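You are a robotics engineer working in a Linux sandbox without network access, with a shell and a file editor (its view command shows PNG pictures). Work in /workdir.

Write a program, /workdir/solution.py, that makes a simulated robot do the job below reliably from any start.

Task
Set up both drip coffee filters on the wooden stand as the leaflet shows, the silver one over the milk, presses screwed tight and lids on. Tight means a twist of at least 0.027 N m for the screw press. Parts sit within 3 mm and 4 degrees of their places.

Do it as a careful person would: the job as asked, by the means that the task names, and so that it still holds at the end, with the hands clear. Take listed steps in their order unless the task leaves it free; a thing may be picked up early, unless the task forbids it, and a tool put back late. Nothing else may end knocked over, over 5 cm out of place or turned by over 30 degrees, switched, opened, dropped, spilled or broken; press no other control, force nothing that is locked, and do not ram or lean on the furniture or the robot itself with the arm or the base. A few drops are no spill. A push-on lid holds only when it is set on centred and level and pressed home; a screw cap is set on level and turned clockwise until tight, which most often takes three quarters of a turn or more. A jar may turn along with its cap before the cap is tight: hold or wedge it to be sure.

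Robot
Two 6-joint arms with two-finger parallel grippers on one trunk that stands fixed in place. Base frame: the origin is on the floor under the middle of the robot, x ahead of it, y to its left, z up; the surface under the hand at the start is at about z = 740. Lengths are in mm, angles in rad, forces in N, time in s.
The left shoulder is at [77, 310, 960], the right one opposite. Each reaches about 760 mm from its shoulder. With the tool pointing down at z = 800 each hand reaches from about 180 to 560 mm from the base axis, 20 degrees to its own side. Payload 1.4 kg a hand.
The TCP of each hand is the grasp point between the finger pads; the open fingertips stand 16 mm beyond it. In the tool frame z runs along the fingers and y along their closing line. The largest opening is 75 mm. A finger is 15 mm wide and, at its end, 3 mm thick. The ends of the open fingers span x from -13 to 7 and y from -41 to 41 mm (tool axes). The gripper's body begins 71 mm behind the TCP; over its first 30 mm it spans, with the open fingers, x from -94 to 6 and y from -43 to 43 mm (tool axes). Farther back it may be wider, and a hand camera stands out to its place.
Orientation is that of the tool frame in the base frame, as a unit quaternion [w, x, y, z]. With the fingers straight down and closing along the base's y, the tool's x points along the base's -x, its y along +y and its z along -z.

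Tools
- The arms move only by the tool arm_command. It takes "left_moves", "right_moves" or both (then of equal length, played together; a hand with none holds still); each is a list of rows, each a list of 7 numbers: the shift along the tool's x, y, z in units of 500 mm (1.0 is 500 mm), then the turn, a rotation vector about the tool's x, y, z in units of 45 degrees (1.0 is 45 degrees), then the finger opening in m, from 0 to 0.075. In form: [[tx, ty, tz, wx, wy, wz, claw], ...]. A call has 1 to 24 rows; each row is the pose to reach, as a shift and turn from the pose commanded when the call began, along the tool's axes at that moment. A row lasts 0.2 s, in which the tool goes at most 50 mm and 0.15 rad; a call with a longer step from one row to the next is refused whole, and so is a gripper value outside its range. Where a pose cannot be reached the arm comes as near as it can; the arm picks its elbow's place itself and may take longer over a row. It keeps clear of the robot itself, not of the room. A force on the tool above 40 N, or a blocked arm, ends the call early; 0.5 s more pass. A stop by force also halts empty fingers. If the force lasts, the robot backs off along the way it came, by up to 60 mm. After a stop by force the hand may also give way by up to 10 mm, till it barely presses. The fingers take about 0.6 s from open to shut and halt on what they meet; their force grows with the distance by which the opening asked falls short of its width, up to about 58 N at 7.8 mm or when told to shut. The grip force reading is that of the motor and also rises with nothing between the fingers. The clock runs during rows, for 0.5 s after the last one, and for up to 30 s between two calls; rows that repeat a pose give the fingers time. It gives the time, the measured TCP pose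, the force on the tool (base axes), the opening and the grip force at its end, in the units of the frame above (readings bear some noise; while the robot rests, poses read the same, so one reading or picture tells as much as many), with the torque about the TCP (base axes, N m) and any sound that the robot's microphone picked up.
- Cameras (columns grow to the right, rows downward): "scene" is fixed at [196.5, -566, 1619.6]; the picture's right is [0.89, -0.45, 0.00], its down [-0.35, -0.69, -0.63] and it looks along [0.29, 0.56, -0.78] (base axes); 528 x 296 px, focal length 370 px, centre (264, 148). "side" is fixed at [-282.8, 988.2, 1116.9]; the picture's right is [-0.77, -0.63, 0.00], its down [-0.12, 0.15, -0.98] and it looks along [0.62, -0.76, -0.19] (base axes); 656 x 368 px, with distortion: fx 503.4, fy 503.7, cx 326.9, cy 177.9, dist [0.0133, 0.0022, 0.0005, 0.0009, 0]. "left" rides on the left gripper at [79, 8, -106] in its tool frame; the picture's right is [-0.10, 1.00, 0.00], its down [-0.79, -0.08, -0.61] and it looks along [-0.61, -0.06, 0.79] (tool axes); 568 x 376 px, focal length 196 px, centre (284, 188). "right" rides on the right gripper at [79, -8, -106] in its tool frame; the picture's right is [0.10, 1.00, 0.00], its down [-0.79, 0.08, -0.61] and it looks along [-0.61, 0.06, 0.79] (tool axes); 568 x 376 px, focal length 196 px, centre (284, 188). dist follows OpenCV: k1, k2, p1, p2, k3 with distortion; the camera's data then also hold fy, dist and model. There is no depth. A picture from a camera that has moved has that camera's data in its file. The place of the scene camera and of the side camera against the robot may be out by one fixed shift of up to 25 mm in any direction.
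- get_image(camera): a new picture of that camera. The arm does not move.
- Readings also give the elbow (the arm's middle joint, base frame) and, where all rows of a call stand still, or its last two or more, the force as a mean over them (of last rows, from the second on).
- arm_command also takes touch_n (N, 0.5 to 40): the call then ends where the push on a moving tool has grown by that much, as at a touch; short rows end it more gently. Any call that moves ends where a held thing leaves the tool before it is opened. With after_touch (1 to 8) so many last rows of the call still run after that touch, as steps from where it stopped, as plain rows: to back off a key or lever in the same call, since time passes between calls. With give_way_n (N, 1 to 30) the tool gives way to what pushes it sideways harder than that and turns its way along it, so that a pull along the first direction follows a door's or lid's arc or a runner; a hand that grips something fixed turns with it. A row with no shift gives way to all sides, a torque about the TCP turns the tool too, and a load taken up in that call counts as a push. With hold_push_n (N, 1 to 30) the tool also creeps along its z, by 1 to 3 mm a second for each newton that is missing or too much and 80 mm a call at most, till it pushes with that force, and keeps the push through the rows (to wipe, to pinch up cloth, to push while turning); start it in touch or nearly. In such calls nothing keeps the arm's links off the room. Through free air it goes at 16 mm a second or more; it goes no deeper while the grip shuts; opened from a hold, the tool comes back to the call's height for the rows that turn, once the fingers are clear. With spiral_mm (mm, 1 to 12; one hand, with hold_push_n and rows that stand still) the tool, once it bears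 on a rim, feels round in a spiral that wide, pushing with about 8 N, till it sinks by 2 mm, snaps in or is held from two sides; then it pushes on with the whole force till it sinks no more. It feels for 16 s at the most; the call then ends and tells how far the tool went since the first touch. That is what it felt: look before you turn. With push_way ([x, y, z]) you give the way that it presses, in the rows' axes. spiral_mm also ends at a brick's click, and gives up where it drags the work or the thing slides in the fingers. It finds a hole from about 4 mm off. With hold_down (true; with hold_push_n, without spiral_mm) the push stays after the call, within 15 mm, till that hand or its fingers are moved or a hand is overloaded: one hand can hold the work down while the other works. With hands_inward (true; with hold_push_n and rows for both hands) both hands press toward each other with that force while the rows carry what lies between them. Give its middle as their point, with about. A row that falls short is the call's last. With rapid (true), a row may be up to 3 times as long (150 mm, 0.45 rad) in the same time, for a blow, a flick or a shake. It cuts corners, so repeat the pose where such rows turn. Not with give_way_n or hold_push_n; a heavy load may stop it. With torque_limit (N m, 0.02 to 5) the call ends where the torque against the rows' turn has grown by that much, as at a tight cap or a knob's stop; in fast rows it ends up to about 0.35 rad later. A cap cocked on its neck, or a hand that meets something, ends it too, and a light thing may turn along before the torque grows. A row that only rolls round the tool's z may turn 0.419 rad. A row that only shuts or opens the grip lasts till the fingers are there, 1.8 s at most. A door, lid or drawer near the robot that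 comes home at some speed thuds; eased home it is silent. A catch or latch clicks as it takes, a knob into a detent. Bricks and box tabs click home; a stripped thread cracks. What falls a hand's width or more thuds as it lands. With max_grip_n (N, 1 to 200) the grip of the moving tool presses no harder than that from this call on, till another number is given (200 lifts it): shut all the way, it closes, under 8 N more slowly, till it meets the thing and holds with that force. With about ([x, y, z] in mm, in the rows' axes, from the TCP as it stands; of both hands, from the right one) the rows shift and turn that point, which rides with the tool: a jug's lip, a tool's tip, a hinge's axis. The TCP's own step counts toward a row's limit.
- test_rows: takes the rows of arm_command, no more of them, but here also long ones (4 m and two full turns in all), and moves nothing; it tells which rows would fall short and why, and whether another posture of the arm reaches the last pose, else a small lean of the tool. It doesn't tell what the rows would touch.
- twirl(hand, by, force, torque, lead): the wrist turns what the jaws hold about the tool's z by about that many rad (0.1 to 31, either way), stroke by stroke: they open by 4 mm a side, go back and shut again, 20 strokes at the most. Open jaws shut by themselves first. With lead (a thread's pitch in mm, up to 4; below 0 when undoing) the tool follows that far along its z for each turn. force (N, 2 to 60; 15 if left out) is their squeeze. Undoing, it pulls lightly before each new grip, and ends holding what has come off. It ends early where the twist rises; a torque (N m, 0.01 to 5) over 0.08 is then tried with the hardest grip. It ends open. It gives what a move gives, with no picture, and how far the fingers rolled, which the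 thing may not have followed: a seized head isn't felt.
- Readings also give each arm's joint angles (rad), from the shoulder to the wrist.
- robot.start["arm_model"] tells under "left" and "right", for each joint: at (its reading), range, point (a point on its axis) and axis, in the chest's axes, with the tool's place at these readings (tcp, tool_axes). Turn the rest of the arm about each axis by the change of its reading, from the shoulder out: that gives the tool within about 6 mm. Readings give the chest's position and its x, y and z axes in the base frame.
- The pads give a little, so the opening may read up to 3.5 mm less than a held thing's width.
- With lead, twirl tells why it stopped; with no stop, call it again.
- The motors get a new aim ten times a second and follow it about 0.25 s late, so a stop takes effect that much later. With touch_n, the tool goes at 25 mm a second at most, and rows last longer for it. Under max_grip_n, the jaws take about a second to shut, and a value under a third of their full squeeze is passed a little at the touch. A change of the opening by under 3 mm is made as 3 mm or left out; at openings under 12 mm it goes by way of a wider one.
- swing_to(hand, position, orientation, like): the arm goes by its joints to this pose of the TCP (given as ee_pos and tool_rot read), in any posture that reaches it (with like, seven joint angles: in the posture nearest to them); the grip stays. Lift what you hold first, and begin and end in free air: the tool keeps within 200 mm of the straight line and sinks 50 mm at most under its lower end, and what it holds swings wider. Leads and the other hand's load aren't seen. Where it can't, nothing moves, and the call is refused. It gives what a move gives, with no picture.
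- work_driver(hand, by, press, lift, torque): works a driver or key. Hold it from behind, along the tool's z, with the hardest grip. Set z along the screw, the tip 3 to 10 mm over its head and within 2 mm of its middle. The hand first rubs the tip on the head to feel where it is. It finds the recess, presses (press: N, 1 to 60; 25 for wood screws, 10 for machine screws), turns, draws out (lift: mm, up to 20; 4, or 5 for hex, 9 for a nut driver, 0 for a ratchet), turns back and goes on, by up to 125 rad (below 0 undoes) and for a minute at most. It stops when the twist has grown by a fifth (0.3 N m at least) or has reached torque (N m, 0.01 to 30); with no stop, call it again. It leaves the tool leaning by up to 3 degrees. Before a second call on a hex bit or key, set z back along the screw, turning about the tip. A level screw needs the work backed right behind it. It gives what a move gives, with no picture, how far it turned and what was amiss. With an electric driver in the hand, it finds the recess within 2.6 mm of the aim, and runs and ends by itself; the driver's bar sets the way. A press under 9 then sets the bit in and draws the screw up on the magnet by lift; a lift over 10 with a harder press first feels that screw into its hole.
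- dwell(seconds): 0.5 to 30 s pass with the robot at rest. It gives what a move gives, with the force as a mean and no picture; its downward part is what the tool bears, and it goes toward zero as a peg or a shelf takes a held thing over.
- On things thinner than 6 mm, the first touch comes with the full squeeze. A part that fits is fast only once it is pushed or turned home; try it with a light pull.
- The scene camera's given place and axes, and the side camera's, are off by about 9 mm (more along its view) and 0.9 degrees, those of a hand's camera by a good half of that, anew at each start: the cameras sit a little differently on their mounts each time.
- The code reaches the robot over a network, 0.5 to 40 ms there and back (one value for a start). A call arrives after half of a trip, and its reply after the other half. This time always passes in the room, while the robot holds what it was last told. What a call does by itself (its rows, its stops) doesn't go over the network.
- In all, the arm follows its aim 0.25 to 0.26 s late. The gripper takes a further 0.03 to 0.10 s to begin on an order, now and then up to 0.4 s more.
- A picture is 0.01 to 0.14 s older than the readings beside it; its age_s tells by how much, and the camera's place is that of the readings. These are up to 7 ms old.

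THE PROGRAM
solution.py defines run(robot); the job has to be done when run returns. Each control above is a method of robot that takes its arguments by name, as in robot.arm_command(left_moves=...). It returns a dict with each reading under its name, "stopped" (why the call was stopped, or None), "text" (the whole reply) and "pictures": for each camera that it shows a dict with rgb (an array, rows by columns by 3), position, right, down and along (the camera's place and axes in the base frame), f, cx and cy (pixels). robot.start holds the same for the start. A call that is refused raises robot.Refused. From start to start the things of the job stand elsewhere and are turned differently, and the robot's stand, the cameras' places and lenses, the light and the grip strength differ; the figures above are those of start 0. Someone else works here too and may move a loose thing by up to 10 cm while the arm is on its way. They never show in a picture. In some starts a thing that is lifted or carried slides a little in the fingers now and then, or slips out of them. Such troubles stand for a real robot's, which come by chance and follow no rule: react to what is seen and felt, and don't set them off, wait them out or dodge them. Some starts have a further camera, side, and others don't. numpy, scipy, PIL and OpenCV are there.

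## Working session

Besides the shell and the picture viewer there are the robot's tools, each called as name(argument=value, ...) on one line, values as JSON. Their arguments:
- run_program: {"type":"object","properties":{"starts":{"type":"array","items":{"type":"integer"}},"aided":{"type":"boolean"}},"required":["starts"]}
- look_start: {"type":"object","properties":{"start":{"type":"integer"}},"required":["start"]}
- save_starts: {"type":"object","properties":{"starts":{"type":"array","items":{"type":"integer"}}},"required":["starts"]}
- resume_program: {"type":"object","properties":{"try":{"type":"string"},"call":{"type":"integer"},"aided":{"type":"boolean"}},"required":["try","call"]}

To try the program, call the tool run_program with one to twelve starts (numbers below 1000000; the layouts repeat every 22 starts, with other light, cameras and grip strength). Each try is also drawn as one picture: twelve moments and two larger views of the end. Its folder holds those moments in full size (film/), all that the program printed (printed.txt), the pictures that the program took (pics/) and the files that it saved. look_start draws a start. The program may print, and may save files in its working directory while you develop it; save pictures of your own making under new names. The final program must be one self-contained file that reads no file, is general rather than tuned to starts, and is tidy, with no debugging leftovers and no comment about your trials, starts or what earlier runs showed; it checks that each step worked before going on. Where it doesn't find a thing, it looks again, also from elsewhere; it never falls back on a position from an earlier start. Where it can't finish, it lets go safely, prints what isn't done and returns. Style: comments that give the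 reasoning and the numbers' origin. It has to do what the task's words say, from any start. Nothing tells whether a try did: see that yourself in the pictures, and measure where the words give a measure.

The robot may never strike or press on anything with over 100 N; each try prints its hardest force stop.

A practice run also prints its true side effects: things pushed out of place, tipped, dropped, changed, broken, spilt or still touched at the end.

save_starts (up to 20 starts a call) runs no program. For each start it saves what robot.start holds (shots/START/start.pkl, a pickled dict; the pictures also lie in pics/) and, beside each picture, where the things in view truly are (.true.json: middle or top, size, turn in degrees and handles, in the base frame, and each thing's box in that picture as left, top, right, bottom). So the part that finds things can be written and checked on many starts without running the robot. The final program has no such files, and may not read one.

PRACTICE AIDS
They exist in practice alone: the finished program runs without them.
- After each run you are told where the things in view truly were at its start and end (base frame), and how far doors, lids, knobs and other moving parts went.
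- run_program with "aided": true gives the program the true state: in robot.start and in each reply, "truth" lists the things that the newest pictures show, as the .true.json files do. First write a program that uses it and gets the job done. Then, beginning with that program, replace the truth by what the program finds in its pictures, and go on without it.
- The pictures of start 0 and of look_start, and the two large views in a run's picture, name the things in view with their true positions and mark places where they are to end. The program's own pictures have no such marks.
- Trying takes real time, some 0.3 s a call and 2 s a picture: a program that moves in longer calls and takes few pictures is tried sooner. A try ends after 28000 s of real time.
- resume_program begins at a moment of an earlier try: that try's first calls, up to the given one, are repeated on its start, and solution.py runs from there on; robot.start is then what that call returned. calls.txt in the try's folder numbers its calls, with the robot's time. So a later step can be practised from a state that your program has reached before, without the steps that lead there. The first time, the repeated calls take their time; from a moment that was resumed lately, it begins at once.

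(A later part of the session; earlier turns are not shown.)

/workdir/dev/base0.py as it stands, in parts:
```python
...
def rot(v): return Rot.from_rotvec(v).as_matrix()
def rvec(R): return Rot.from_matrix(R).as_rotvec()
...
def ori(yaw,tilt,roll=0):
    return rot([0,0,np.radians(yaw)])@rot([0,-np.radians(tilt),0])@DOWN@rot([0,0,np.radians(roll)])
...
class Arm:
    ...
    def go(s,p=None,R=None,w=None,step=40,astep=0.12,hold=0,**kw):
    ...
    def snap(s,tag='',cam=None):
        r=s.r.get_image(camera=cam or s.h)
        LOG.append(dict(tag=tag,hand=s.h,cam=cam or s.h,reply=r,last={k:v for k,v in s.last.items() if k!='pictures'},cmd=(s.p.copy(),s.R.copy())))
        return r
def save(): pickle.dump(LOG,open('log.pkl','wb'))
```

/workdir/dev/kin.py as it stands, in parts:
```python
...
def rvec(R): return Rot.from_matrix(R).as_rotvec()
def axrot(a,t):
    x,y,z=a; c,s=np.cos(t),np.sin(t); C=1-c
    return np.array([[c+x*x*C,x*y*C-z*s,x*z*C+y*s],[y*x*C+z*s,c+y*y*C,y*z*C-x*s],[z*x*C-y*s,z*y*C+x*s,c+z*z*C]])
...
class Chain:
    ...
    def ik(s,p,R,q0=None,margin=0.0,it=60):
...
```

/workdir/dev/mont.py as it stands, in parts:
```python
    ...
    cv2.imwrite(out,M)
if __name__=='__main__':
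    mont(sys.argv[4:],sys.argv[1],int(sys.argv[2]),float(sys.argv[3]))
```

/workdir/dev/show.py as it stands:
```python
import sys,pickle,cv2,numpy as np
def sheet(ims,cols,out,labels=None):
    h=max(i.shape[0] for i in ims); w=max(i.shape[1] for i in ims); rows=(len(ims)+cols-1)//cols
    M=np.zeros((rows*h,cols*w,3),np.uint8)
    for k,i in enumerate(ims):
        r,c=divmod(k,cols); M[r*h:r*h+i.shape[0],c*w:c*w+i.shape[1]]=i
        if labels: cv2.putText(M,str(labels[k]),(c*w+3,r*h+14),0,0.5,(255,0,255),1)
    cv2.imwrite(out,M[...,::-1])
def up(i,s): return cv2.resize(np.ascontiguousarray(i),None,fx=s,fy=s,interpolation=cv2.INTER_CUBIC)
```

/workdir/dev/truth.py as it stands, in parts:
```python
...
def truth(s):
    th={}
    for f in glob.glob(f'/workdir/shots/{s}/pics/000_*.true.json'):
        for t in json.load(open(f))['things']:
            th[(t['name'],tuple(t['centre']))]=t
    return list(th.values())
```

View /tmp/a.png

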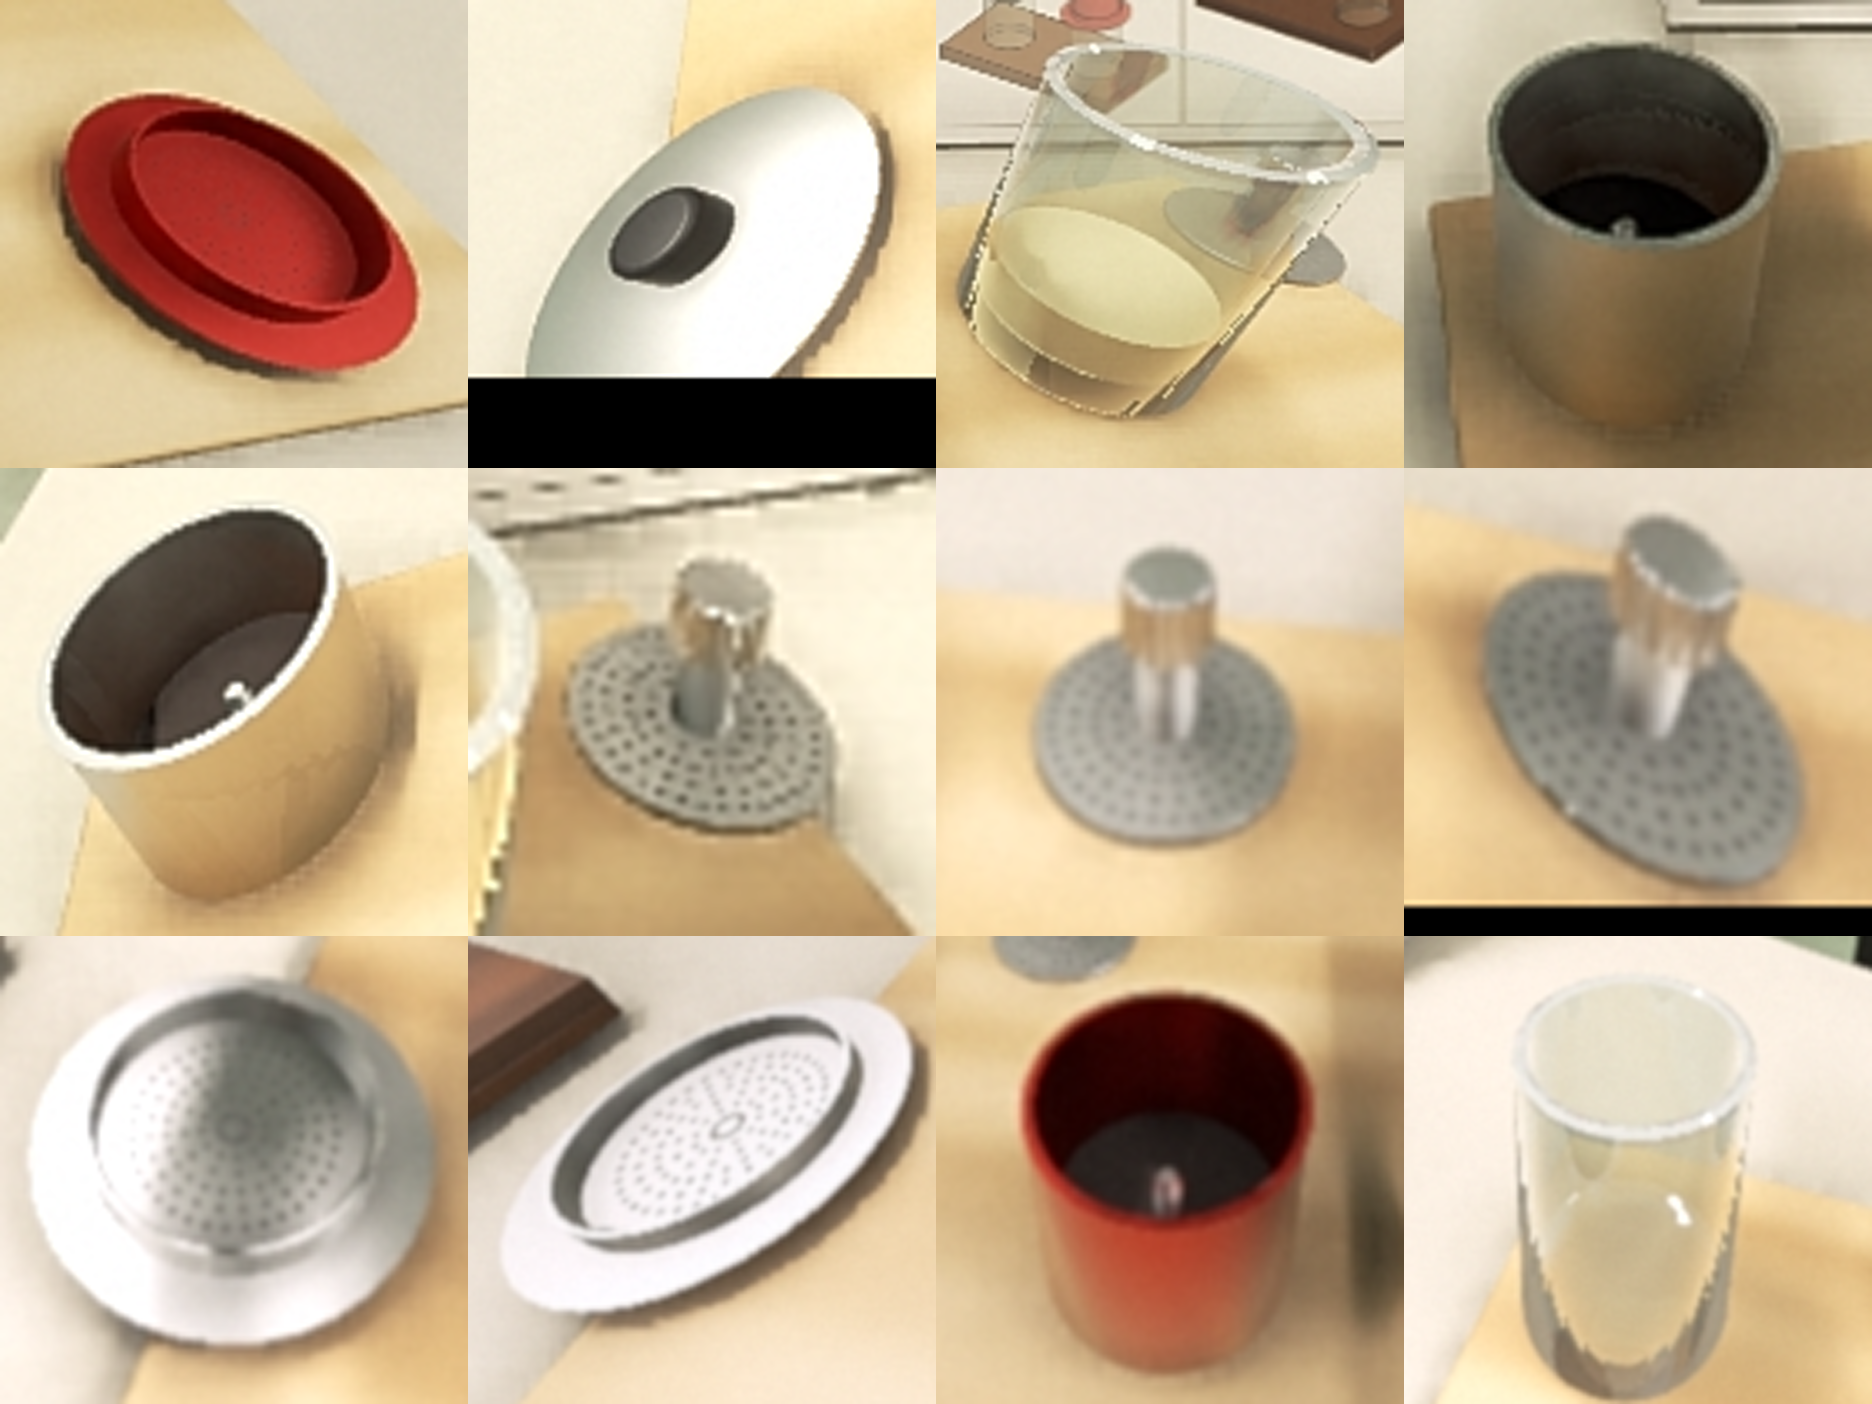

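```bash
cd /workdir; cat > dev/ov.py <<'E'
import numpy as np, cv2
def camof(p): 
    R=np.array([p['right'],p['down'],p['along']]).T; U,_,V=np.linalg.svd(R)
    return np.array(p['position'],float),U@V
def proj(p,X,c=None,R=None):
    if c is None: c,R=camof(p)
    Y=(X-c)@R; z=np.maximum(Y[...,2:],1e-3)
    return Y[...,:2]/z*p['f']+[p['cx'],p['cy']],Y[...,2]
def circ(c,r,n=60):
    a=np.linspace(0,2*np.pi,n+1); return np.c_[r*np.cos(a),r*np.sin(a),0*a]+c
def curves(T):
    out=[]
    for t in T:
        n=t['name']
        if 'size' not in t or t['tilt']: continue
        c=np.array(t['centre']); z0,z1=t['foot_top_z']; P=lambda z:np.array([c[0],c[1],z])
        y=np.radians(t['yaw']); u=np.array([np.cos(y),np.sin(y),0]); v=np.array([-u[1],u[0],0])
        if 'stand' in n or 'board' in n:
            a,b=t['size'][0]/2,t['size'][1]/2
            C=[P(z1)+u*a*i+v*b*j for i,j in [(1,1),(1,-1),(-1,-1),(-1,1),(1,1)]]
            out.append(np.vstack([np.linspace(C[i],C[i+1],20) for i in range(4)]))
            if 'stand' in n: out+=[circ(P(z1)+u*s*60,29) for s in (1,-1)]
        elif 'saucer' in n: out+=[circ(P(z0+8),40),circ(P(z1),28)]
        elif 'chamber' in n: out+=[circ(P(z0),26),circ(P(z1),26)]
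        elif 'glass' in n or 'tumbler' in n: out+=[circ(P(z0),28),circ(P(z1),28)]
        elif 'lid' in n: out+=[circ(P(z0+6),29),circ(P(z1),6.5)]
        elif 'press' in n: out+=[circ(P(z0+1),22),circ(P(z1),6.5)]
    return out
def draw(p,cs,s=1.6,c=None,R=None,col=(0,0,255)):
    im=cv2.resize(p['rgb'],None,fx=s,fy=s,interpolation=cv2.INTER_CUBIC)
    for X in cs:
        uv,z=proj(p,X,c,R)
        for i in range(len(uv)-1):
            if z[i]>20 and z[i+1]>20: cv2.line(im,*[tuple(((q*s-0.5)*16).round().astype(int).clip(-99999,99999).tolist()) for q in uv[i:i+2]],col,1,cv2.LINE_AA,4)
    return im
E
python3 - <<'E'
import sys; sys.path.insert(0,'dev')
from show import *; from ov import *; from truth import *
L=pickle.load(open('runs/004_start0/log.pkl','rb'))
T=truth(0); cs=curves(T)
P=lambda k:L[k]['reply']['pictures'][L[k]['cam']]
sheet([draw(P(k),cs) for k in [0,6,9,10,11,15]],2,'/tmp/a.png')
E
```

```text
(no output)
```

View /tmp/a.png

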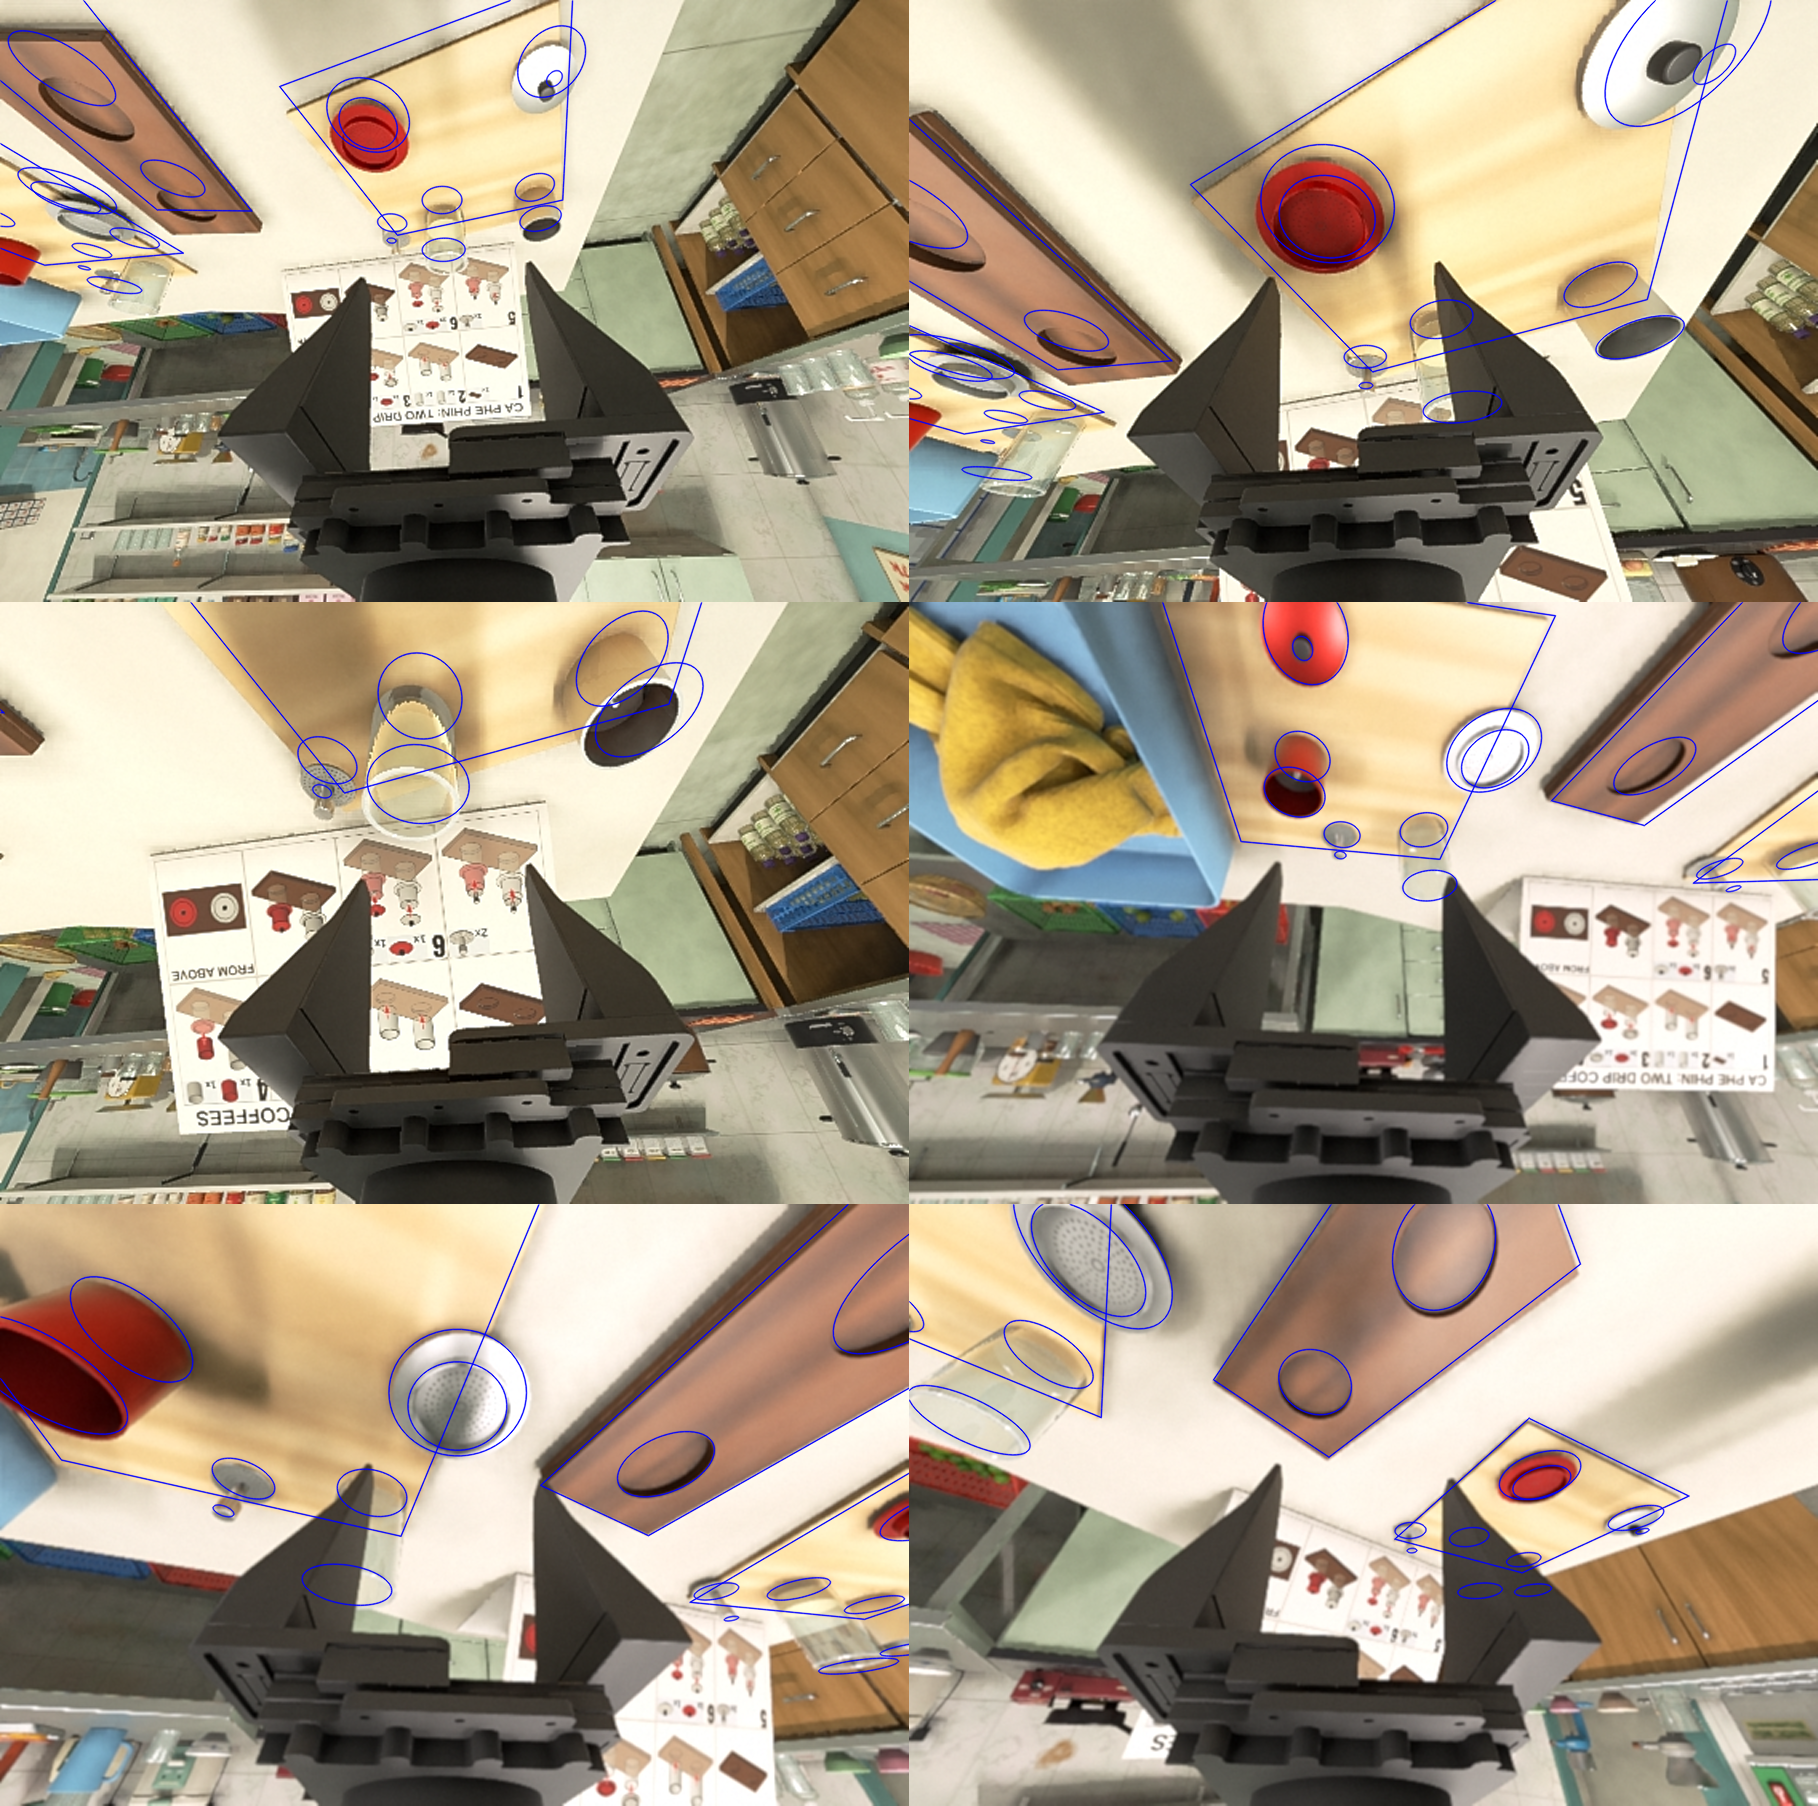

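```bash
cd /workdir
python3 - <<'E'
b=open('/workdir/dev/base0.py').read()
k=open('/workdir/dev/kin.py').read()
k=k[k.index('def axrot'):k.index('DOWN=')]
open('/workdir/dev/base1.py','w').write(b+k)
E
cat dev/base1.py > solution.py; cat >> solution.py <<'E'
def run(robot):
    rng=np.random.default_rng(1)
    st=[t for t in robot.start['truth'] if 'stand' in t['name']][0]
    for h,sg in (('left',1),('right',-1)):
        A=Arm(robot,h); C=Chain(robot.start,h); A.note=lambda t:None
        p0,R0=A.p.copy(),A.R.copy()
        n=0
        while n<22:
            tgt=np.array(st['centre']) if n%3 else np.array([560,300*sg,750.])
            tgt=tgt+np.r_[rng.normal(0,30,2),0]
            az=np.degrees(np.arctan2(tgt[1]-300*sg,tgt[0]-60))+rng.uniform(-35,35)
            tilt=rng.uniform(-5,35); R=ori(az,tilt,rng.normal(0,8))
            d=R@np.array([-0.25,0,0.97]); hgt=rng.uniform(250,330)
            cam=tgt-d*hgt/-d[2]
            p=cam-R@np.array([79,0,-106])
            if p[2]<880 or p[0]<230 or p[1]*sg<-60: continue
            q,e=C.ik(p,R,None,0.08)
            if e>0.2: continue
            A.go(p,R,hold=1); A.snap('cal'); n+=1
            if n%7==0:
                for dy in (15,-15):
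                    A.go(p+[0,dy,0],R); A.go(p,R,hold=1); A.snap('back')
        A.go(p0,R0)
    save()
E
```

```text
(no output)
```

run_program(starts=[0,5,9,13], aided=true)

```text
start 0: the program ran to its end; ended at 121 s after 126 calls; force stops 0; side effects: none; picture: runs/005_start0/film.png
truly, at the start (base frame, mm): wooden coffee stand middle [475.0, -27.0, 750.0], turned 171.0 degrees; glass of condensed milk middle [628.0, 272.0, 789.0], turned -165.0 degrees; silver filter saucer middle [542.0, -183.0, 756.0], turned 147.0 degrees; silver filter chamber middle [620.0, 400.0, 774.0], turned 61.0 degrees; silver filter lid middle [460.0, 390.0, 760.0], turned -117.0 degrees; empty coffee tumbler middle [649.0, -217.0, 789.0], turned -23.0 degrees; red filter saucer middle [490.0, 215.0, 756.0], turned -79.0 degrees; red filter chamber middle [571.0, -356.0, 774.0], turned 41.0 degrees; red filter lid middle [475.0, -347.0, 760.0], turned -55.0 degrees; screw press middle [666.0, 190.0, 764.0], turned -105.0 degrees; screw press middle [668.0, -314.0, 764.0], turned -29.0 degrees; coffee glass board middle [552.0, 293.0, 744.0], turned -79.0 degrees; blue washing trug middle [585.0, -567.0, 782.0], turned 180.0 degrees; yellow t-shirt middle [594.0, -570.0, 777.0], its own corners (two of the hem, then the upper outer ends) [[590.0, -491.0, 746.0], [598.0, -563.0, 746.0], [496.0, -619.0, 746.0], [671.0, -516.0, 746.0]], the middle of its top edge [571.0, -654.0, 750.0], 21% lying open; drip filter board middle [572.0, -312.0, 744.0], turned -90.0 degrees
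truly, at the end (base frame, mm): wooden coffee stand middle [475.0, -27.0, 750.0], turned 171.0 degrees; glass of condensed milk middle [628.0, 272.0, 789.0], turned -165.0 degrees; silver filter saucer middle [542.0, -183.0, 756.0], turned 147.0 degrees; silver filter chamber middle [620.0, 400.0, 774.0], turned 61.0 degrees; silver filter lid middle [460.0, 390.0, 760.0], turned -117.0 degrees; empty coffee tumbler middle [649.0, -217.0, 789.0], turned -23.0 degrees; red filter saucer middle [490.0, 215.0, 756.0], turned -79.0 degrees; red filter chamber middle [571.0, -356.0, 774.0], turned 41.0 degrees; red filter lid middle [475.0, -347.0, 760.0], turned -55.0 degrees; screw press middle [666.0, 190.0, 764.0], turned -105.0 degrees; screw press middle [668.0, -314.0, 764.0], turned -29.0 degrees; coffee glass board middle [552.0, 293.0, 744.0], turned -79.0 degrees; blue washing trug middle [585.0, -567.0, 782.0], turned 180.0 degrees; yellow t-shirt middle [594.0, -570.0, 777.0], its own corners (two of the hem, then the upper outer ends) [[590.0, -491.0, 746.0], [598.0, -563.0, 746.0], [496.0, -619.0, 746.0], [671.0, -516.0, 746.0]], the middle of its top edge [571.0, -654.0, 750.0], 21% lying open; drip filter board middle [572.0, -312.0, 744.0], turned -90.0 degrees

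start 5: the program ran to its end; ended at 120 s after 126 calls; force stops 0; side effects: none; picture: runs/005_start5/film.png
truly, at the start (base frame, mm): wooden coffee stand middle [462.0, -34.0, 750.0], turned 81.0 degrees; glass of condensed milk middle [575.0, 159.0, 789.0], turned -89.0 degrees; silver filter saucer middle [507.0, -247.0, 756.0], turned -112.0 degrees; silver filter chamber middle [458.0, 359.0, 774.0], turned -105.0 degrees; silver filter lid middle [548.0, 389.0, 760.0], turned -18.0 degrees; empty coffee tumbler middle [685.0, -258.0, 789.0], turned 84.0 degrees; red filter saucer middle [445.0, 237.0, 756.0], turned -163.0 degrees; red filter chamber middle [571.0, -364.0, 774.0], turned -164.0 degrees; red filter lid middle [487.0, -412.0, 760.0], turned -92.0 degrees; screw press middle [636.0, 225.0, 764.0], turned 166.0 degrees; screw press middle [676.0, -355.0, 764.0], turned -96.0 degrees; coffee glass board middle [541.0, 270.0, 744.0], turned -97.0 degrees; blue washing trug middle [585.0, -617.0, 782.0], turned 180.0 degrees; yellow t-shirt middle [594.0, -620.0, 777.0], its own corners (two of the hem, then the upper outer ends) [[590.0, -541.0, 746.0], [598.0, -613.0, 746.0], [496.0, -669.0, 746.0], [671.0, -566.0, 746.0]], the middle of its top edge [571.0, -704.0, 750.0], 21% lying open; drip filter board middle [565.0, -345.0, 744.0], turned -92.0 degrees
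truly, at the end (base frame, mm): wooden coffee stand middle [462.0, -34.0, 750.0], turned 81.0 degrees; glass of condensed milk middle [575.0, 159.0, 789.0], turned -89.0 degrees; silver filter saucer middle [507.0, -247.0, 756.0], turned -112.0 degrees; silver filter chamber middle [458.0, 359.0, 774.0], turned -105.0 degrees; silver filter lid middle [548.0, 389.0, 760.0], turned -18.0 degrees; empty coffee tumbler middle [685.0, -258.0, 789.0], turned 84.0 degrees; red filter saucer middle [445.0, 237.0, 756.0], turned -163.0 degrees; red filter chamber middle [571.0, -364.0, 774.0], turned -164.0 degrees; red filter lid middle [487.0, -412.0, 760.0], turned -92.0 degrees; screw press middle [636.0, 225.0, 764.0], turned 166.0 degrees; screw press middle [676.0, -355.0, 764.0], turned -96.0 degrees; coffee glass board middle [541.0, 270.0, 744.0], turned -97.0 degrees; blue washing trug middle [585.0, -617.0, 782.0], turned 180.0 degrees; yellow t-shirt middle [594.0, -620.0, 777.0], its own corners (two of the hem, then the upper outer ends) [[590.0, -541.0, 746.0], [598.0, -613.0, 746.0], [496.0, -669.0, 746.0], [671.0, -566.0, 746.0]], the middle of its top edge [571.0, -704.0, 750.0], 21% lying open; drip filter board middle [565.0, -345.0, 744.0], turned -92.0 degrees

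start 9: the program ran to its end; ended at 120 s after 126 calls; force stops 0; side effects: none; picture: runs/005_start9/film.png
truly, at the start (base frame, mm): wooden coffee stand middle [488.0, 7.0, 750.0], turned 168.0 degrees; glass of condensed milk middle [651.0, 180.0, 789.0], turned 138.0 degrees; silver filter saucer middle [468.0, -173.0, 756.0], turned 50.0 degrees; silver filter chamber middle [665.0, 295.0, 774.0], turned 165.0 degrees; silver filter lid middle [500.0, 358.0, 760.0], turned -57.0 degrees; empty coffee tumbler middle [558.0, -366.0, 789.0], turned -112.0 degrees; red filter saucer middle [478.0, 224.0, 756.0], turned -48.0 degrees; red filter chamber middle [676.0, -361.0, 774.0], turned 132.0 degrees; red filter lid middle [452.0, -327.0, 760.0], turned 87.0 degrees; screw press middle [615.0, 389.0, 764.0], turned -154.0 degrees; screw press middle [582.0, -281.0, 764.0], turned 180.0 degrees; yellow t-shirt middle [594.0, -570.0, 777.0], its own corners (two of the hem, then the upper outer ends) [[590.0, -491.0, 746.0], [598.0, -563.0, 746.0], [496.0, -619.0, 746.0], [671.0, -516.0, 746.0]], the middle of its top edge [571.0, -654.0, 750.0], 21% lying open; blue washing trug middle [585.0, -567.0, 782.0], turned 180.0 degrees; coffee glass board middle [569.0, 277.0, 744.0], turned -87.0 degrees; drip filter board middle [560.0, -282.0, 744.0], turned -89.0 degrees
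truly, at the end (base frame, mm): wooden coffee stand middle [488.0, 7.0, 750.0], turned 168.0 degrees; glass of condensed milk middle [651.0, 180.0, 789.0], turned 138.0 degrees; silver filter saucer middle [468.0, -173.0, 756.0], turned 50.0 degrees; silver filter chamber middle [665.0, 295.0, 774.0], turned 165.0 degrees; silver filter lid middle [500.0, 358.0, 760.0], turned -57.0 degrees; empty coffee tumbler middle [558.0, -366.0, 789.0], turned -112.0 degrees; red filter saucer middle [478.0, 224.0, 756.0], turned -48.0 degrees; red filter chamber middle [676.0, -361.0, 774.0], turned 132.0 degrees; red filter lid middle [452.0, -327.0, 760.0], turned 87.0 degrees; screw press middle [615.0, 389.0, 764.0], turned -154.0 degrees; screw press middle [582.0, -281.0, 764.0], turned 180.0 degrees; yellow t-shirt middle [594.0, -570.0, 777.0], its own corners (two of the hem, then the upper outer ends) [[590.0, -491.0, 746.0], [598.0, -563.0, 746.0], [496.0, -619.0, 746.0], [671.0, -516.0, 746.0]], the middle of its top edge [571.0, -654.0, 750.0], 21% lying open; blue washing trug middle [585.0, -567.0, 782.0], turned 180.0 degrees; coffee glass board middle [569.0, 277.0, 744.0], turned -87.0 degrees; drip filter board middle [560.0, -282.0, 744.0], turned -89.0 degrees

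start 13: the program ran to its end; ended at 119 s after 126 calls; force stops 0; side effects: none; picture: runs/005_start13/film.png
truly, at the start (base frame, mm): wooden coffee stand middle [531.0, 34.0, 750.0], turned 59.0 degrees; glass of condensed milk middle [641.0, 297.0, 789.0], turned -82.0 degrees; silver filter saucer middle [480.0, -178.0, 756.0], turned -117.0 degrees; silver filter chamber middle [489.0, 378.0, 774.0], turned -60.0 degrees; silver filter lid middle [510.0, 482.0, 760.0], turned 130.0 degrees; empty coffee tumbler middle [650.0, -162.0, 789.0], turned 159.0 degrees; red filter saucer middle [486.0, 252.0, 756.0], turned 45.0 degrees; red filter chamber middle [664.0, -329.0, 774.0], turned 146.0 degrees; red filter lid middle [482.0, -334.0, 760.0], turned 10.0 degrees; screw press middle [601.0, 367.0, 764.0], turned -99.0 degrees; screw press middle [577.0, -302.0, 764.0], turned -44.0 degrees; coffee glass board middle [556.0, 360.0, 744.0], turned -82.0 degrees; blue washing trug middle [585.0, -517.0, 782.0], turned 180.0 degrees; yellow t-shirt middle [594.0, -520.0, 777.0], its own corners (two of the hem, then the upper outer ends) [[590.0, -441.0, 746.0], [598.0, -513.0, 746.0], [496.0, -569.0, 746.0], [671.0, -466.0, 746.0]], the middle of its top edge [571.0, -604.0, 750.0], 21% lying open; drip filter board middle [572.0, -262.0, 744.0], turned -90.0 degrees
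truly, at the end (base frame, mm): wooden coffee stand middle [531.0, 34.0, 750.0], turned 59.0 degrees; glass of condensed milk middle [641.0, 297.0, 789.0], turned -82.0 degrees; silver filter saucer middle [480.0, -178.0, 756.0], turned -117.0 degrees; silver filter chamber middle [489.0, 378.0, 774.0], turned -60.0 degrees; silver filter lid middle [510.0, 482.0, 760.0], turned 130.0 degrees; empty coffee tumbler middle [650.0, -162.0, 789.0], turned 159.0 degrees; red filter saucer middle [486.0, 252.0, 756.0], turned 45.0 degrees; red filter chamber middle [664.0, -329.0, 774.0], turned 146.0 degrees; red filter lid middle [482.0, -334.0, 760.0], turned 10.0 degrees; screw press middle [601.0, 367.0, 764.0], turned -99.0 degrees; screw press middle [577.0, -302.0, 764.0], turned -44.0 degrees; coffee glass board middle [556.0, 360.0, 744.0], turned -82.0 degrees; blue washing trug middle [585.0, -517.0, 782.0], turned 180.0 degrees; yellow t-shirt middle [594.0, -520.0, 777.0], its own corners (two of the hem, then the upper outer ends) [[590.0, -441.0, 746.0], [598.0, -513.0, 746.0], [496.0, -569.0, 746.0], [671.0, -466.0, 746.0]], the middle of its top edge [571.0, -604.0, 750.0], 21% lying open; drip filter board middle [572.0, -262.0, 744.0], turned -90.0 degrees
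```

```bash
cd /workdir; cat > dev/calib.py <<'E'
import sys; sys.path.insert(0,'/workdir/dev')
from show import *; from ov import *; from truth import *; from kin import *
from scipy.optimize import least_squares
from scipy.ndimage import map_coordinates
def samp(img,uv):
    m=(uv-0.5).astype(np.float32).reshape(-1,1,2); n=len(m)
    pad=(-n)%1000; m=np.concatenate([m,np.zeros((pad,1,2),np.float32)]).reshape(-1,1000,2)
    o=cv2.remap(img,m,None,cv2.INTER_LINEAR,borderMode=cv2.BORDER_REPLICATE).reshape(n+pad,-1)[:n]
    return o.reshape(uv.shape[:-1]+(-1,))
def model(T):
    X=[];D=[];K=[]
    def add(P,k):
        X.append((P[1:]+P[:-1])/2); d=P[1:]-P[:-1]; D.append(d/np.linalg.norm(d,axis=1)[:,None]); K.extend([k]*len(d))
    for t in T:
        n=t['name']
        if 'size' not in t or t['tilt']: continue
        c=np.array(t['centre']); z0,z1=t['foot_top_z']; P=lambda z:np.array([c[0],c[1],z])
        y=np.radians(t['yaw']); u=np.array([np.cos(y),np.sin(y),0]); v=np.array([-u[1],u[0],0])
        if 'stand' in n or 'board' in n:
            a,b=t['size'][0]/2,t['size'][1]/2
            C=[P(z1)+u*a*i+v*b*j for i,j in [(1,1),(1,-1),(-1,-1),(-1,1),(1,1)]]
            for i in range(4): add(np.linspace(C[i],C[i+1],25),n)
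            if 'stand' in n:
                for s in (1,-1): add(circ(P(z1)+u*s*60,29.5,30),'recess')
        elif 'saucer' in n: add(circ(P(z0+8),40,40),n)
        elif 'chamber' in n: add(circ(P(z1),24.5,30),n)
        elif 'lid' in n: add(circ(P(z0+6),29,30),n)
        elif 'press' in n: add(circ(P(z0+1),22,20),n)
    return np.vstack(X),np.vstack(D),np.array(K)
def gmask(ims):
    g=np.percentile(np.array([i.max(2) for i in ims]),65,axis=0)
    m=(g<95).astype(np.uint8); n,lab=cv2.connectedComponents(m); m=(lab==lab[360,284]).astype(np.uint8)
    m=cv2.morphologyEx(m,cv2.MORPH_CLOSE,np.ones((15,15),np.uint8)); m[275:,110:460]=1
    return cv2.dilate(m,np.ones((11,11),np.uint8))
def normals(p,X,D,c,R):
    uv,z=proj(p,X,c,R); t=proj(p,X+D*0.5,c,R)[0]-uv; t/=np.linalg.norm(t,axis=-1,keepdims=True)+1e-9
    return uv,np.stack([-t[...,1],t[...,0]],-1),z
def visible(uv,z,mask,m=3):
    ok=(z>30)&(uv[:,0]>m)&(uv[:,0]<568-m)&(uv[:,1]>m)&(uv[:,1]<376-m)
    i=uv.astype(int).clip(0,[567,375]); return ok&(mask[i[:,1],i[:,0]]==0)
def search(img,uv,n,r):
    s=np.arange(-r-1,r+1.01,0.5); pr=samp(img,uv[:,None]+n[:,None]*s[None,:,None])
    g=np.linalg.norm(pr[:,2:]-pr[:,:-2],axis=2); s=s[1:-1]
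    pk=(g[:,1:-1]>=g[:,2:])&(g[:,1:-1]>g[:,:-2]); sc=np.where(pk,np.minimum(g[:,1:-1],25)*np.exp(-0.5*(s[1:-1]/(0.6*r))**2),0)
    k=sc.argmax(1)+1; i=np.arange(len(uv)); a,b,c=g[i,k-1],g[i,k],g[i,k+1]
    return s[k]+0.25*(a-c)/np.minimum(a-2*b+c,-1e-6),(sc.max(1)>4)
def fitcam(p,M,mask,c,R,coarse=True):
    X,D,K=M; img=cv2.GaussianBlur(p['rgb'].astype(np.float32),(0,0),0.7)
    if coarse:
        b=cv2.GaussianBlur(img,(0,0),1.5); gx=cv2.Sobel(b,-1,1,0)/8; gy=cv2.Sobel(b,-1,0,1)/8
        S=np.dstack([(gx*gx).sum(2),(gx*gy).sum(2),(gy*gy).sum(2)]); S/=(S[...,:1]+S[...,2:]+9); S[mask>0]=0; S=cv2.GaussianBlur(S,(0,0),1.5)
        rng=np.random.default_rng(0); uv,n,z=normals(p,X,D,c,R); ok=visible(uv,z,mask,-10); Xs,Ds=X[ok][::2],D[ok][::2]
        def score(v):
            uv,n,z=normals(p,Xs,Ds,c+v[3:],R@rot(v[:3])); s=samp(S,uv)
            return ((s[:,0]-s[:,2])*(n[:,0]**2-n[:,1]**2)+4*s[:,1]*n[:,0]*n[:,1])[visible(uv,z,mask,0)].sum()
        mu=np.zeros(6); sd=np.array([.05,.05,.04,8,8,8])
        V=mu+sd*rng.normal(size=(600,6)); sc=np.array([score(v) for v in V])
        for it in range(8):
            e=np.argsort(-sc)[:12]; sd=sd*0.65; N=np.repeat(V[e],12,0)+sd*rng.normal(size=(144,6))*0.6
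            V=np.vstack([V[e],N]); sc=np.r_[sc[e],[score(v) for v in N]]
        v=V[sc.argmax()]; c=c+v[3:]; R=R@rot(v[:3])
    for r in (6,4,3,2,2):
        uv,n,z=normals(p,X,D,c,R); ok=visible(uv,z,mask); d,good=search(img,uv[ok],n[ok],r)
        Xo=X[ok][good]; no=n[ok][good]; q=uv[ok][good]+no*d[good,None]
        f=lambda v:((proj(p,Xo,c+v[3:],R@rot(v[:3]/100))[0]-q)*no).sum(1)
        s=least_squares(f,np.zeros(6),loss='cauchy',f_scale=r/5); c=c+s.x[3:]; R=R@rot(s.x[:3]/100)
    return c,R,(np.abs(s.fun)<1).sum()/ok.sum(),(Xo,no,q,K[ok][good],s.fun)
if __name__=='__main__':
  for s in map(int,sys.argv[1:]):
    L=pickle.load(open(f'/workdir/runs/005_start{s}/log.pkl','rb')); M=model(truth(s)); out=[]
    for h in ('left','right'):
        E=[e for e in L if e['cam']==h]; mask=gmask([e['reply']['pictures'][h]['rgb'] for e in E])
        for e in E:
            p=e['reply']['pictures'][h]; c0,R0=camof(p); c,R,fr,obs=fitcam(p,M,mask,c0,R0)
            out.append(dict(h=h,c0=c0,R0=R0,c=c,R=R,fr=fr,obs=obs,last=e['last'],tag=e['tag'],p=p))
    pickle.dump(out,open(f'/workdir/dev/cal{s}.pkl','wb'))
E
export OMP_NUM_THREADS=1; (python3 dev/calib.py 0 9 & python3 dev/calib.py 5 13; wait)
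python3 - <<'E'
import sys; sys.path.insert(0,'dev')
from calib import *
np.set_printoptions(precision=1,suppress=True,linewidth=150)
for s in (0,5):
  for o in pickle.load(open(f'dev/cal{s}.pkl','rb')):
    if s==5 and o['h']=='left': continue
    if s==0 and o['h']=='right': continue
    Rt=Rot.from_quat(np.roll(o['last'][o['h']+'_tool_rot'],-1)).as_matrix()
    print(s,o['h'][0],o['tag'],'%.2f'%o['fr'],np.array(o['last'][o['h']+'_joint angles'])[J],'dp',Rt.T@(o['c']-o['c0']),'dR',np.degrees(Rt.T@rvec(o['R']@o['R0'].T)))
E
```

```text
0 l cal 0.90 [-0.4  0.   1.8  0.9  1.2 -0.8] dp [ 2.4  4.6 -0.6] dR [1.3 0.9 1.4]
0 l cal 0.89 [ 0.7  0.8  0.8  1.3  1.5 -0.3] dp [ 1.4 14.1 -2.4] dR [0.1 2.6 2.5]
0 l cal 0.90 [ 0.7 -0.   1.7  1.   1.7 -0.1] dp [ 2.8 12.7 -0.8] dR [-0.4  2.4  3. ]
0 l cal 0.94 [0.1 0.5 1.2 1.2 1.7 0.5] dp [ 3.5  7.2 -2.9] dR [-0.7  1.8  2.9]
0 l cal 0.90 [0.8 0.1 1.7 1.  1.7 0.4] dp [ 1.4 12.6 -0.1] dR [-1.7  2.3  3.1]
0 l cal 0.90 [0.9 0.1 1.7 0.9 1.9 0.6] dp [ 1.2 13.7  1. ] dR [-2.2  2.   3.6]
0 l cal 0.95 [0.  0.2 1.7 0.8 1.7 0.4] dp [ 2.5  7.4 -2. ] dR [-0.6  2.1  2.7]
0 l back 0.95 [0.  0.2 1.7 0.8 1.7 0.4] dp [ 3.   8.4 -2. ] dR [-0.6  2.   2.5]
0 l back 0.96 [0.  0.2 1.7 0.8 1.7 0.4] dp [ 3.5  7.  -1.8] dR [-0.6  2.   2.8]
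0 l cal 0.90 [ 1.  -0.1  1.9  0.9  1.9  0.6] dp [ 2.3 14.2  1.5] dR [-2.1  2.   3.8]
0 l cal 0.89 [ 0.7  0.1  1.7  0.9  1.5 -0.2] dp [ 2.7 11.5 -2.8] dR [-0.2  2.6  2.8]
0 l cal 0.93 [ 0.1  0.8  0.8  1.4  1.5 -0.2] dp [-0.4  7.  -4.6] dR [0.4 2.  2.5]
0 l cal 0.93 [0.8 0.3 1.3 1.1 1.8 0.6] dp [ 1.8 12.   1.1] dR [-2.1  2.   3.5]
0 l cal 0.93 [ 0.7  0.7  1.   1.2  1.4 -0.7] dp [ 4.  12.3 -2. ] dR [1.  2.1 2.3]
0 l cal 0.90 [-0.1  0.3  1.7  0.8  1.4 -0.4] dp [ 1.5  6.2 -2.3] dR [0.8 1.8 2.3]
0 l cal 0.90 [ 0.5  0.   1.9  0.8  1.4 -0.2] dp [ 3.3 11.2 -2.1] dR [-0.2  2.3  2.2]
0 l back 0.92 [ 0.5  0.   1.9  0.8  1.4 -0.2] dp [ 3.3 11.2 -2.2] dR [-0.1  2.3  2.2]
0 l back 0.90 [ 0.5  0.   1.9  0.8  1.4 -0.2] dp [ 2.7 10.3 -1.5] dR [-0.   2.4  2.4]
0 l cal 0.88 [ 0.5  0.   1.8  0.8  1.4 -0.2] dp [ 3.7 11.1 -2.1] dR [-0.2  2.4  2.4]
0 l cal 0.91 [-0.1 -0.3  2.   1.   1.4 -0.3] dp [ 2.2  6.  -0.6] dR [0.7 1.8 2.1]
0 l cal 0.91 [ 0.7  0.   1.8  0.8  1.7 -0.1] dp [ 3.2 12.2 -1.5] dR [-0.5  2.5  3. ]
0 l cal 0.90 [1.1 0.3 1.5 1.1 2.  0.8] dp [ 2.  13.8  4. ] dR [-2.6  1.5  4.1]
0 l cal 0.90 [ 0.   0.9  0.8  1.4  1.6 -0.6] dp [-0.3  9.5 -3.5] dR [1.1 1.1 2.5]
0 l cal 0.92 [ 0.4  0.4  1.5  0.9  1.2 -0.8] dp [ 4.3 13.6 -2.7] dR [1.3 1.8 1.7]
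0 l cal 0.90 [0.9 0.7 1.1 1.1 1.8 0.2] dp [ 1.5 14.3 -0. ] dR [-1.2  2.5  3.2]
0 l back 0.91 [0.9 0.7 1.1 1.1 1.8 0.2] dp [ 1.3 14.4  0.2] dR [-1.3  2.5  3.2]
0 l back 0.90 [0.9 0.7 1.1 1.1 1.8 0.2] dp [ 1.7 12.7  0.5] dR [-1.1  2.6  3.4]
0 l cal 0.94 [0.  0.3 1.5 1.1 1.6 0.1] dp [ 2.2  6.6 -2.9] dR [-0.1  2.1  2.7]
5 r cal 0.89 [-0.1  0.3  1.6  0.8  1.5 -0.2] dp [16.1 -4.3 -4.3] dR [ 2.2 -5.3 -3.4]
5 r cal 0.89 [ 0.3 -0.5  2.1  1.   1.3 -0.2] dp [ 8.7  3.9 -4.5] dR [ 2.7 -5.2 -4.2]
5 r cal 0.92 [0.6 0.5 1.2 1.1 1.7 0.4] dp [15.9  6.4 -0.2] dR [-0.6 -5.4 -2.5]
5 r cal 0.89 [-0.1  0.7  1.   1.2  1.4 -0.6] dp [15.6  1.8 -4.4] dR [ 4.6 -3.9 -3.7]
5 r cal 0.91 [0.7 0.3 1.6 0.9 1.7 0.2] dp [12.2 10.  -0.4] dR [ 0.4 -5.5 -2.5]
5 r cal 0.90 [ 0.9 -0.   1.7  1.   1.8  0.5] dp [14.2 12.5 -4.9] dR [-1.7 -4.6 -2. ]
5 r cal 0.90 [0.  0.7 1.  1.3 1.7 0.4] dp [21.9 -5.  -0.8] dR [-1.  -5.7 -2.7]
5 r back 0.92 [0.  0.7 1.  1.3 1.7 0.4] dp [22.  -6.  -0.3] dR [-1.2 -5.6 -2.6]
5 r back 0.91 [0.  0.7 1.  1.3 1.7 0.4] dp [20.7 -6.  -0.3] dR [-0.9 -5.6 -2.4]
5 r cal 0.91 [0.6 0.7 1.  1.3 1.7 0.4] dp [17.   7.1  1.6] dR [-0.5 -5.3 -2.5]
5 r cal 0.91 [ 0.3  0.   1.7  1.   1.4 -0.5] dp [ 4.2  6.6 -8.5] dR [ 4.5 -3.9 -3.9]
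5 r cal 0.90 [0.1 0.7 0.8 1.3 1.7 0.4] dp [21.6 -4.7 -0.6] dR [-1.2 -5.5 -2.6]
5 r cal 0.87 [0.6 0.3 1.4 1.1 1.6 0. ] dp [ 9.3  9.9 -0.1] dR [ 1.5 -5.4 -2.8]
5 r cal 0.91 [ 0.5  0.6  1.1  1.2  1.5 -0.4] dp [4.7 7.8 0.7] dR [ 3.7 -4.4 -3.7]
5 r cal 0.89 [-0.   0.7  1.1  1.2  1.6 -0.1] dp [18.9 -2.   0. ] dR [ 1.6 -5.4 -3. ]
5 r cal 0.92 [ 0.6  0.4  1.3  1.2  1.5 -0.1] dp [7.9 8.6 2.5] dR [ 2.3 -5.2 -3.3]
5 r back 0.93 [ 0.6  0.5  1.3  1.2  1.5 -0.1] dp [ 7.4 10.6  2.8] dR [ 2.4 -5.1 -3.4]
5 r back 0.88 [ 0.6  0.4  1.3  1.2  1.5 -0.1] dp [8.6 7.4 2.2] dR [ 2.3 -5.3 -3.2]
5 r cal 0.93 [0.6 1.  0.6 1.4 1.6 0.3] dp [ 9.8  8.6 -6. ] dR [-0.7 -7.9 -2.7]
5 r cal 0.92 [-0.   0.1  1.7  0.9  1.6  0.1] dp [15.3 -3.6 -6.1] dR [ 0.6 -5.5 -2.9]
5 r cal 0.87 [ 0.5  0.4  1.2  1.2  1.5 -0.4] dp [5.  4.  0.2] dR [ 3.2 -4.6 -3.3]
5 r cal 0.91 [0.9 0.1 1.7 1.  1.9 0.6] dp [14.1 12.6 -7. ] dR [-1.6 -4.5 -1.5]
5 r cal 0.88 [ 0.1  0.1  1.9  0.7  1.5 -0.1] dp [13.  -0.6 -7.7] dR [ 1.8 -5.3 -3.3]
5 r cal 0.88 [ 0.9 -0.4  2.1  0.9  1.9  0.5] dp [11.7 13.7 -7.8] dR [-1.5 -4.7 -1.5]
5 r cal 0.95 [ 0.5  0.4  1.4  0.9  1.4 -0.4] dp [ 5.2  6.7 -1.6] dR [ 3.3 -4.7 -4. ]
5 r back 0.93 [ 0.5  0.4  1.4  0.9  1.4 -0.4] dp [ 5.2  7.3 -1.2] dR [ 3.3 -4.6 -4.1]
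5 r back 0.93 [ 0.5  0.4  1.4  0.9  1.4 -0.4] dp [ 6.   5.7 -1.5] dR [ 3.5 -4.7 -3.8]
5 r cal 0.86 [-0.3  0.2  1.8  0.8  1.2 -0.6] dp [ 12.9  -4.2 -10.5] dR [ 4.1 -3.8 -4.9]
```

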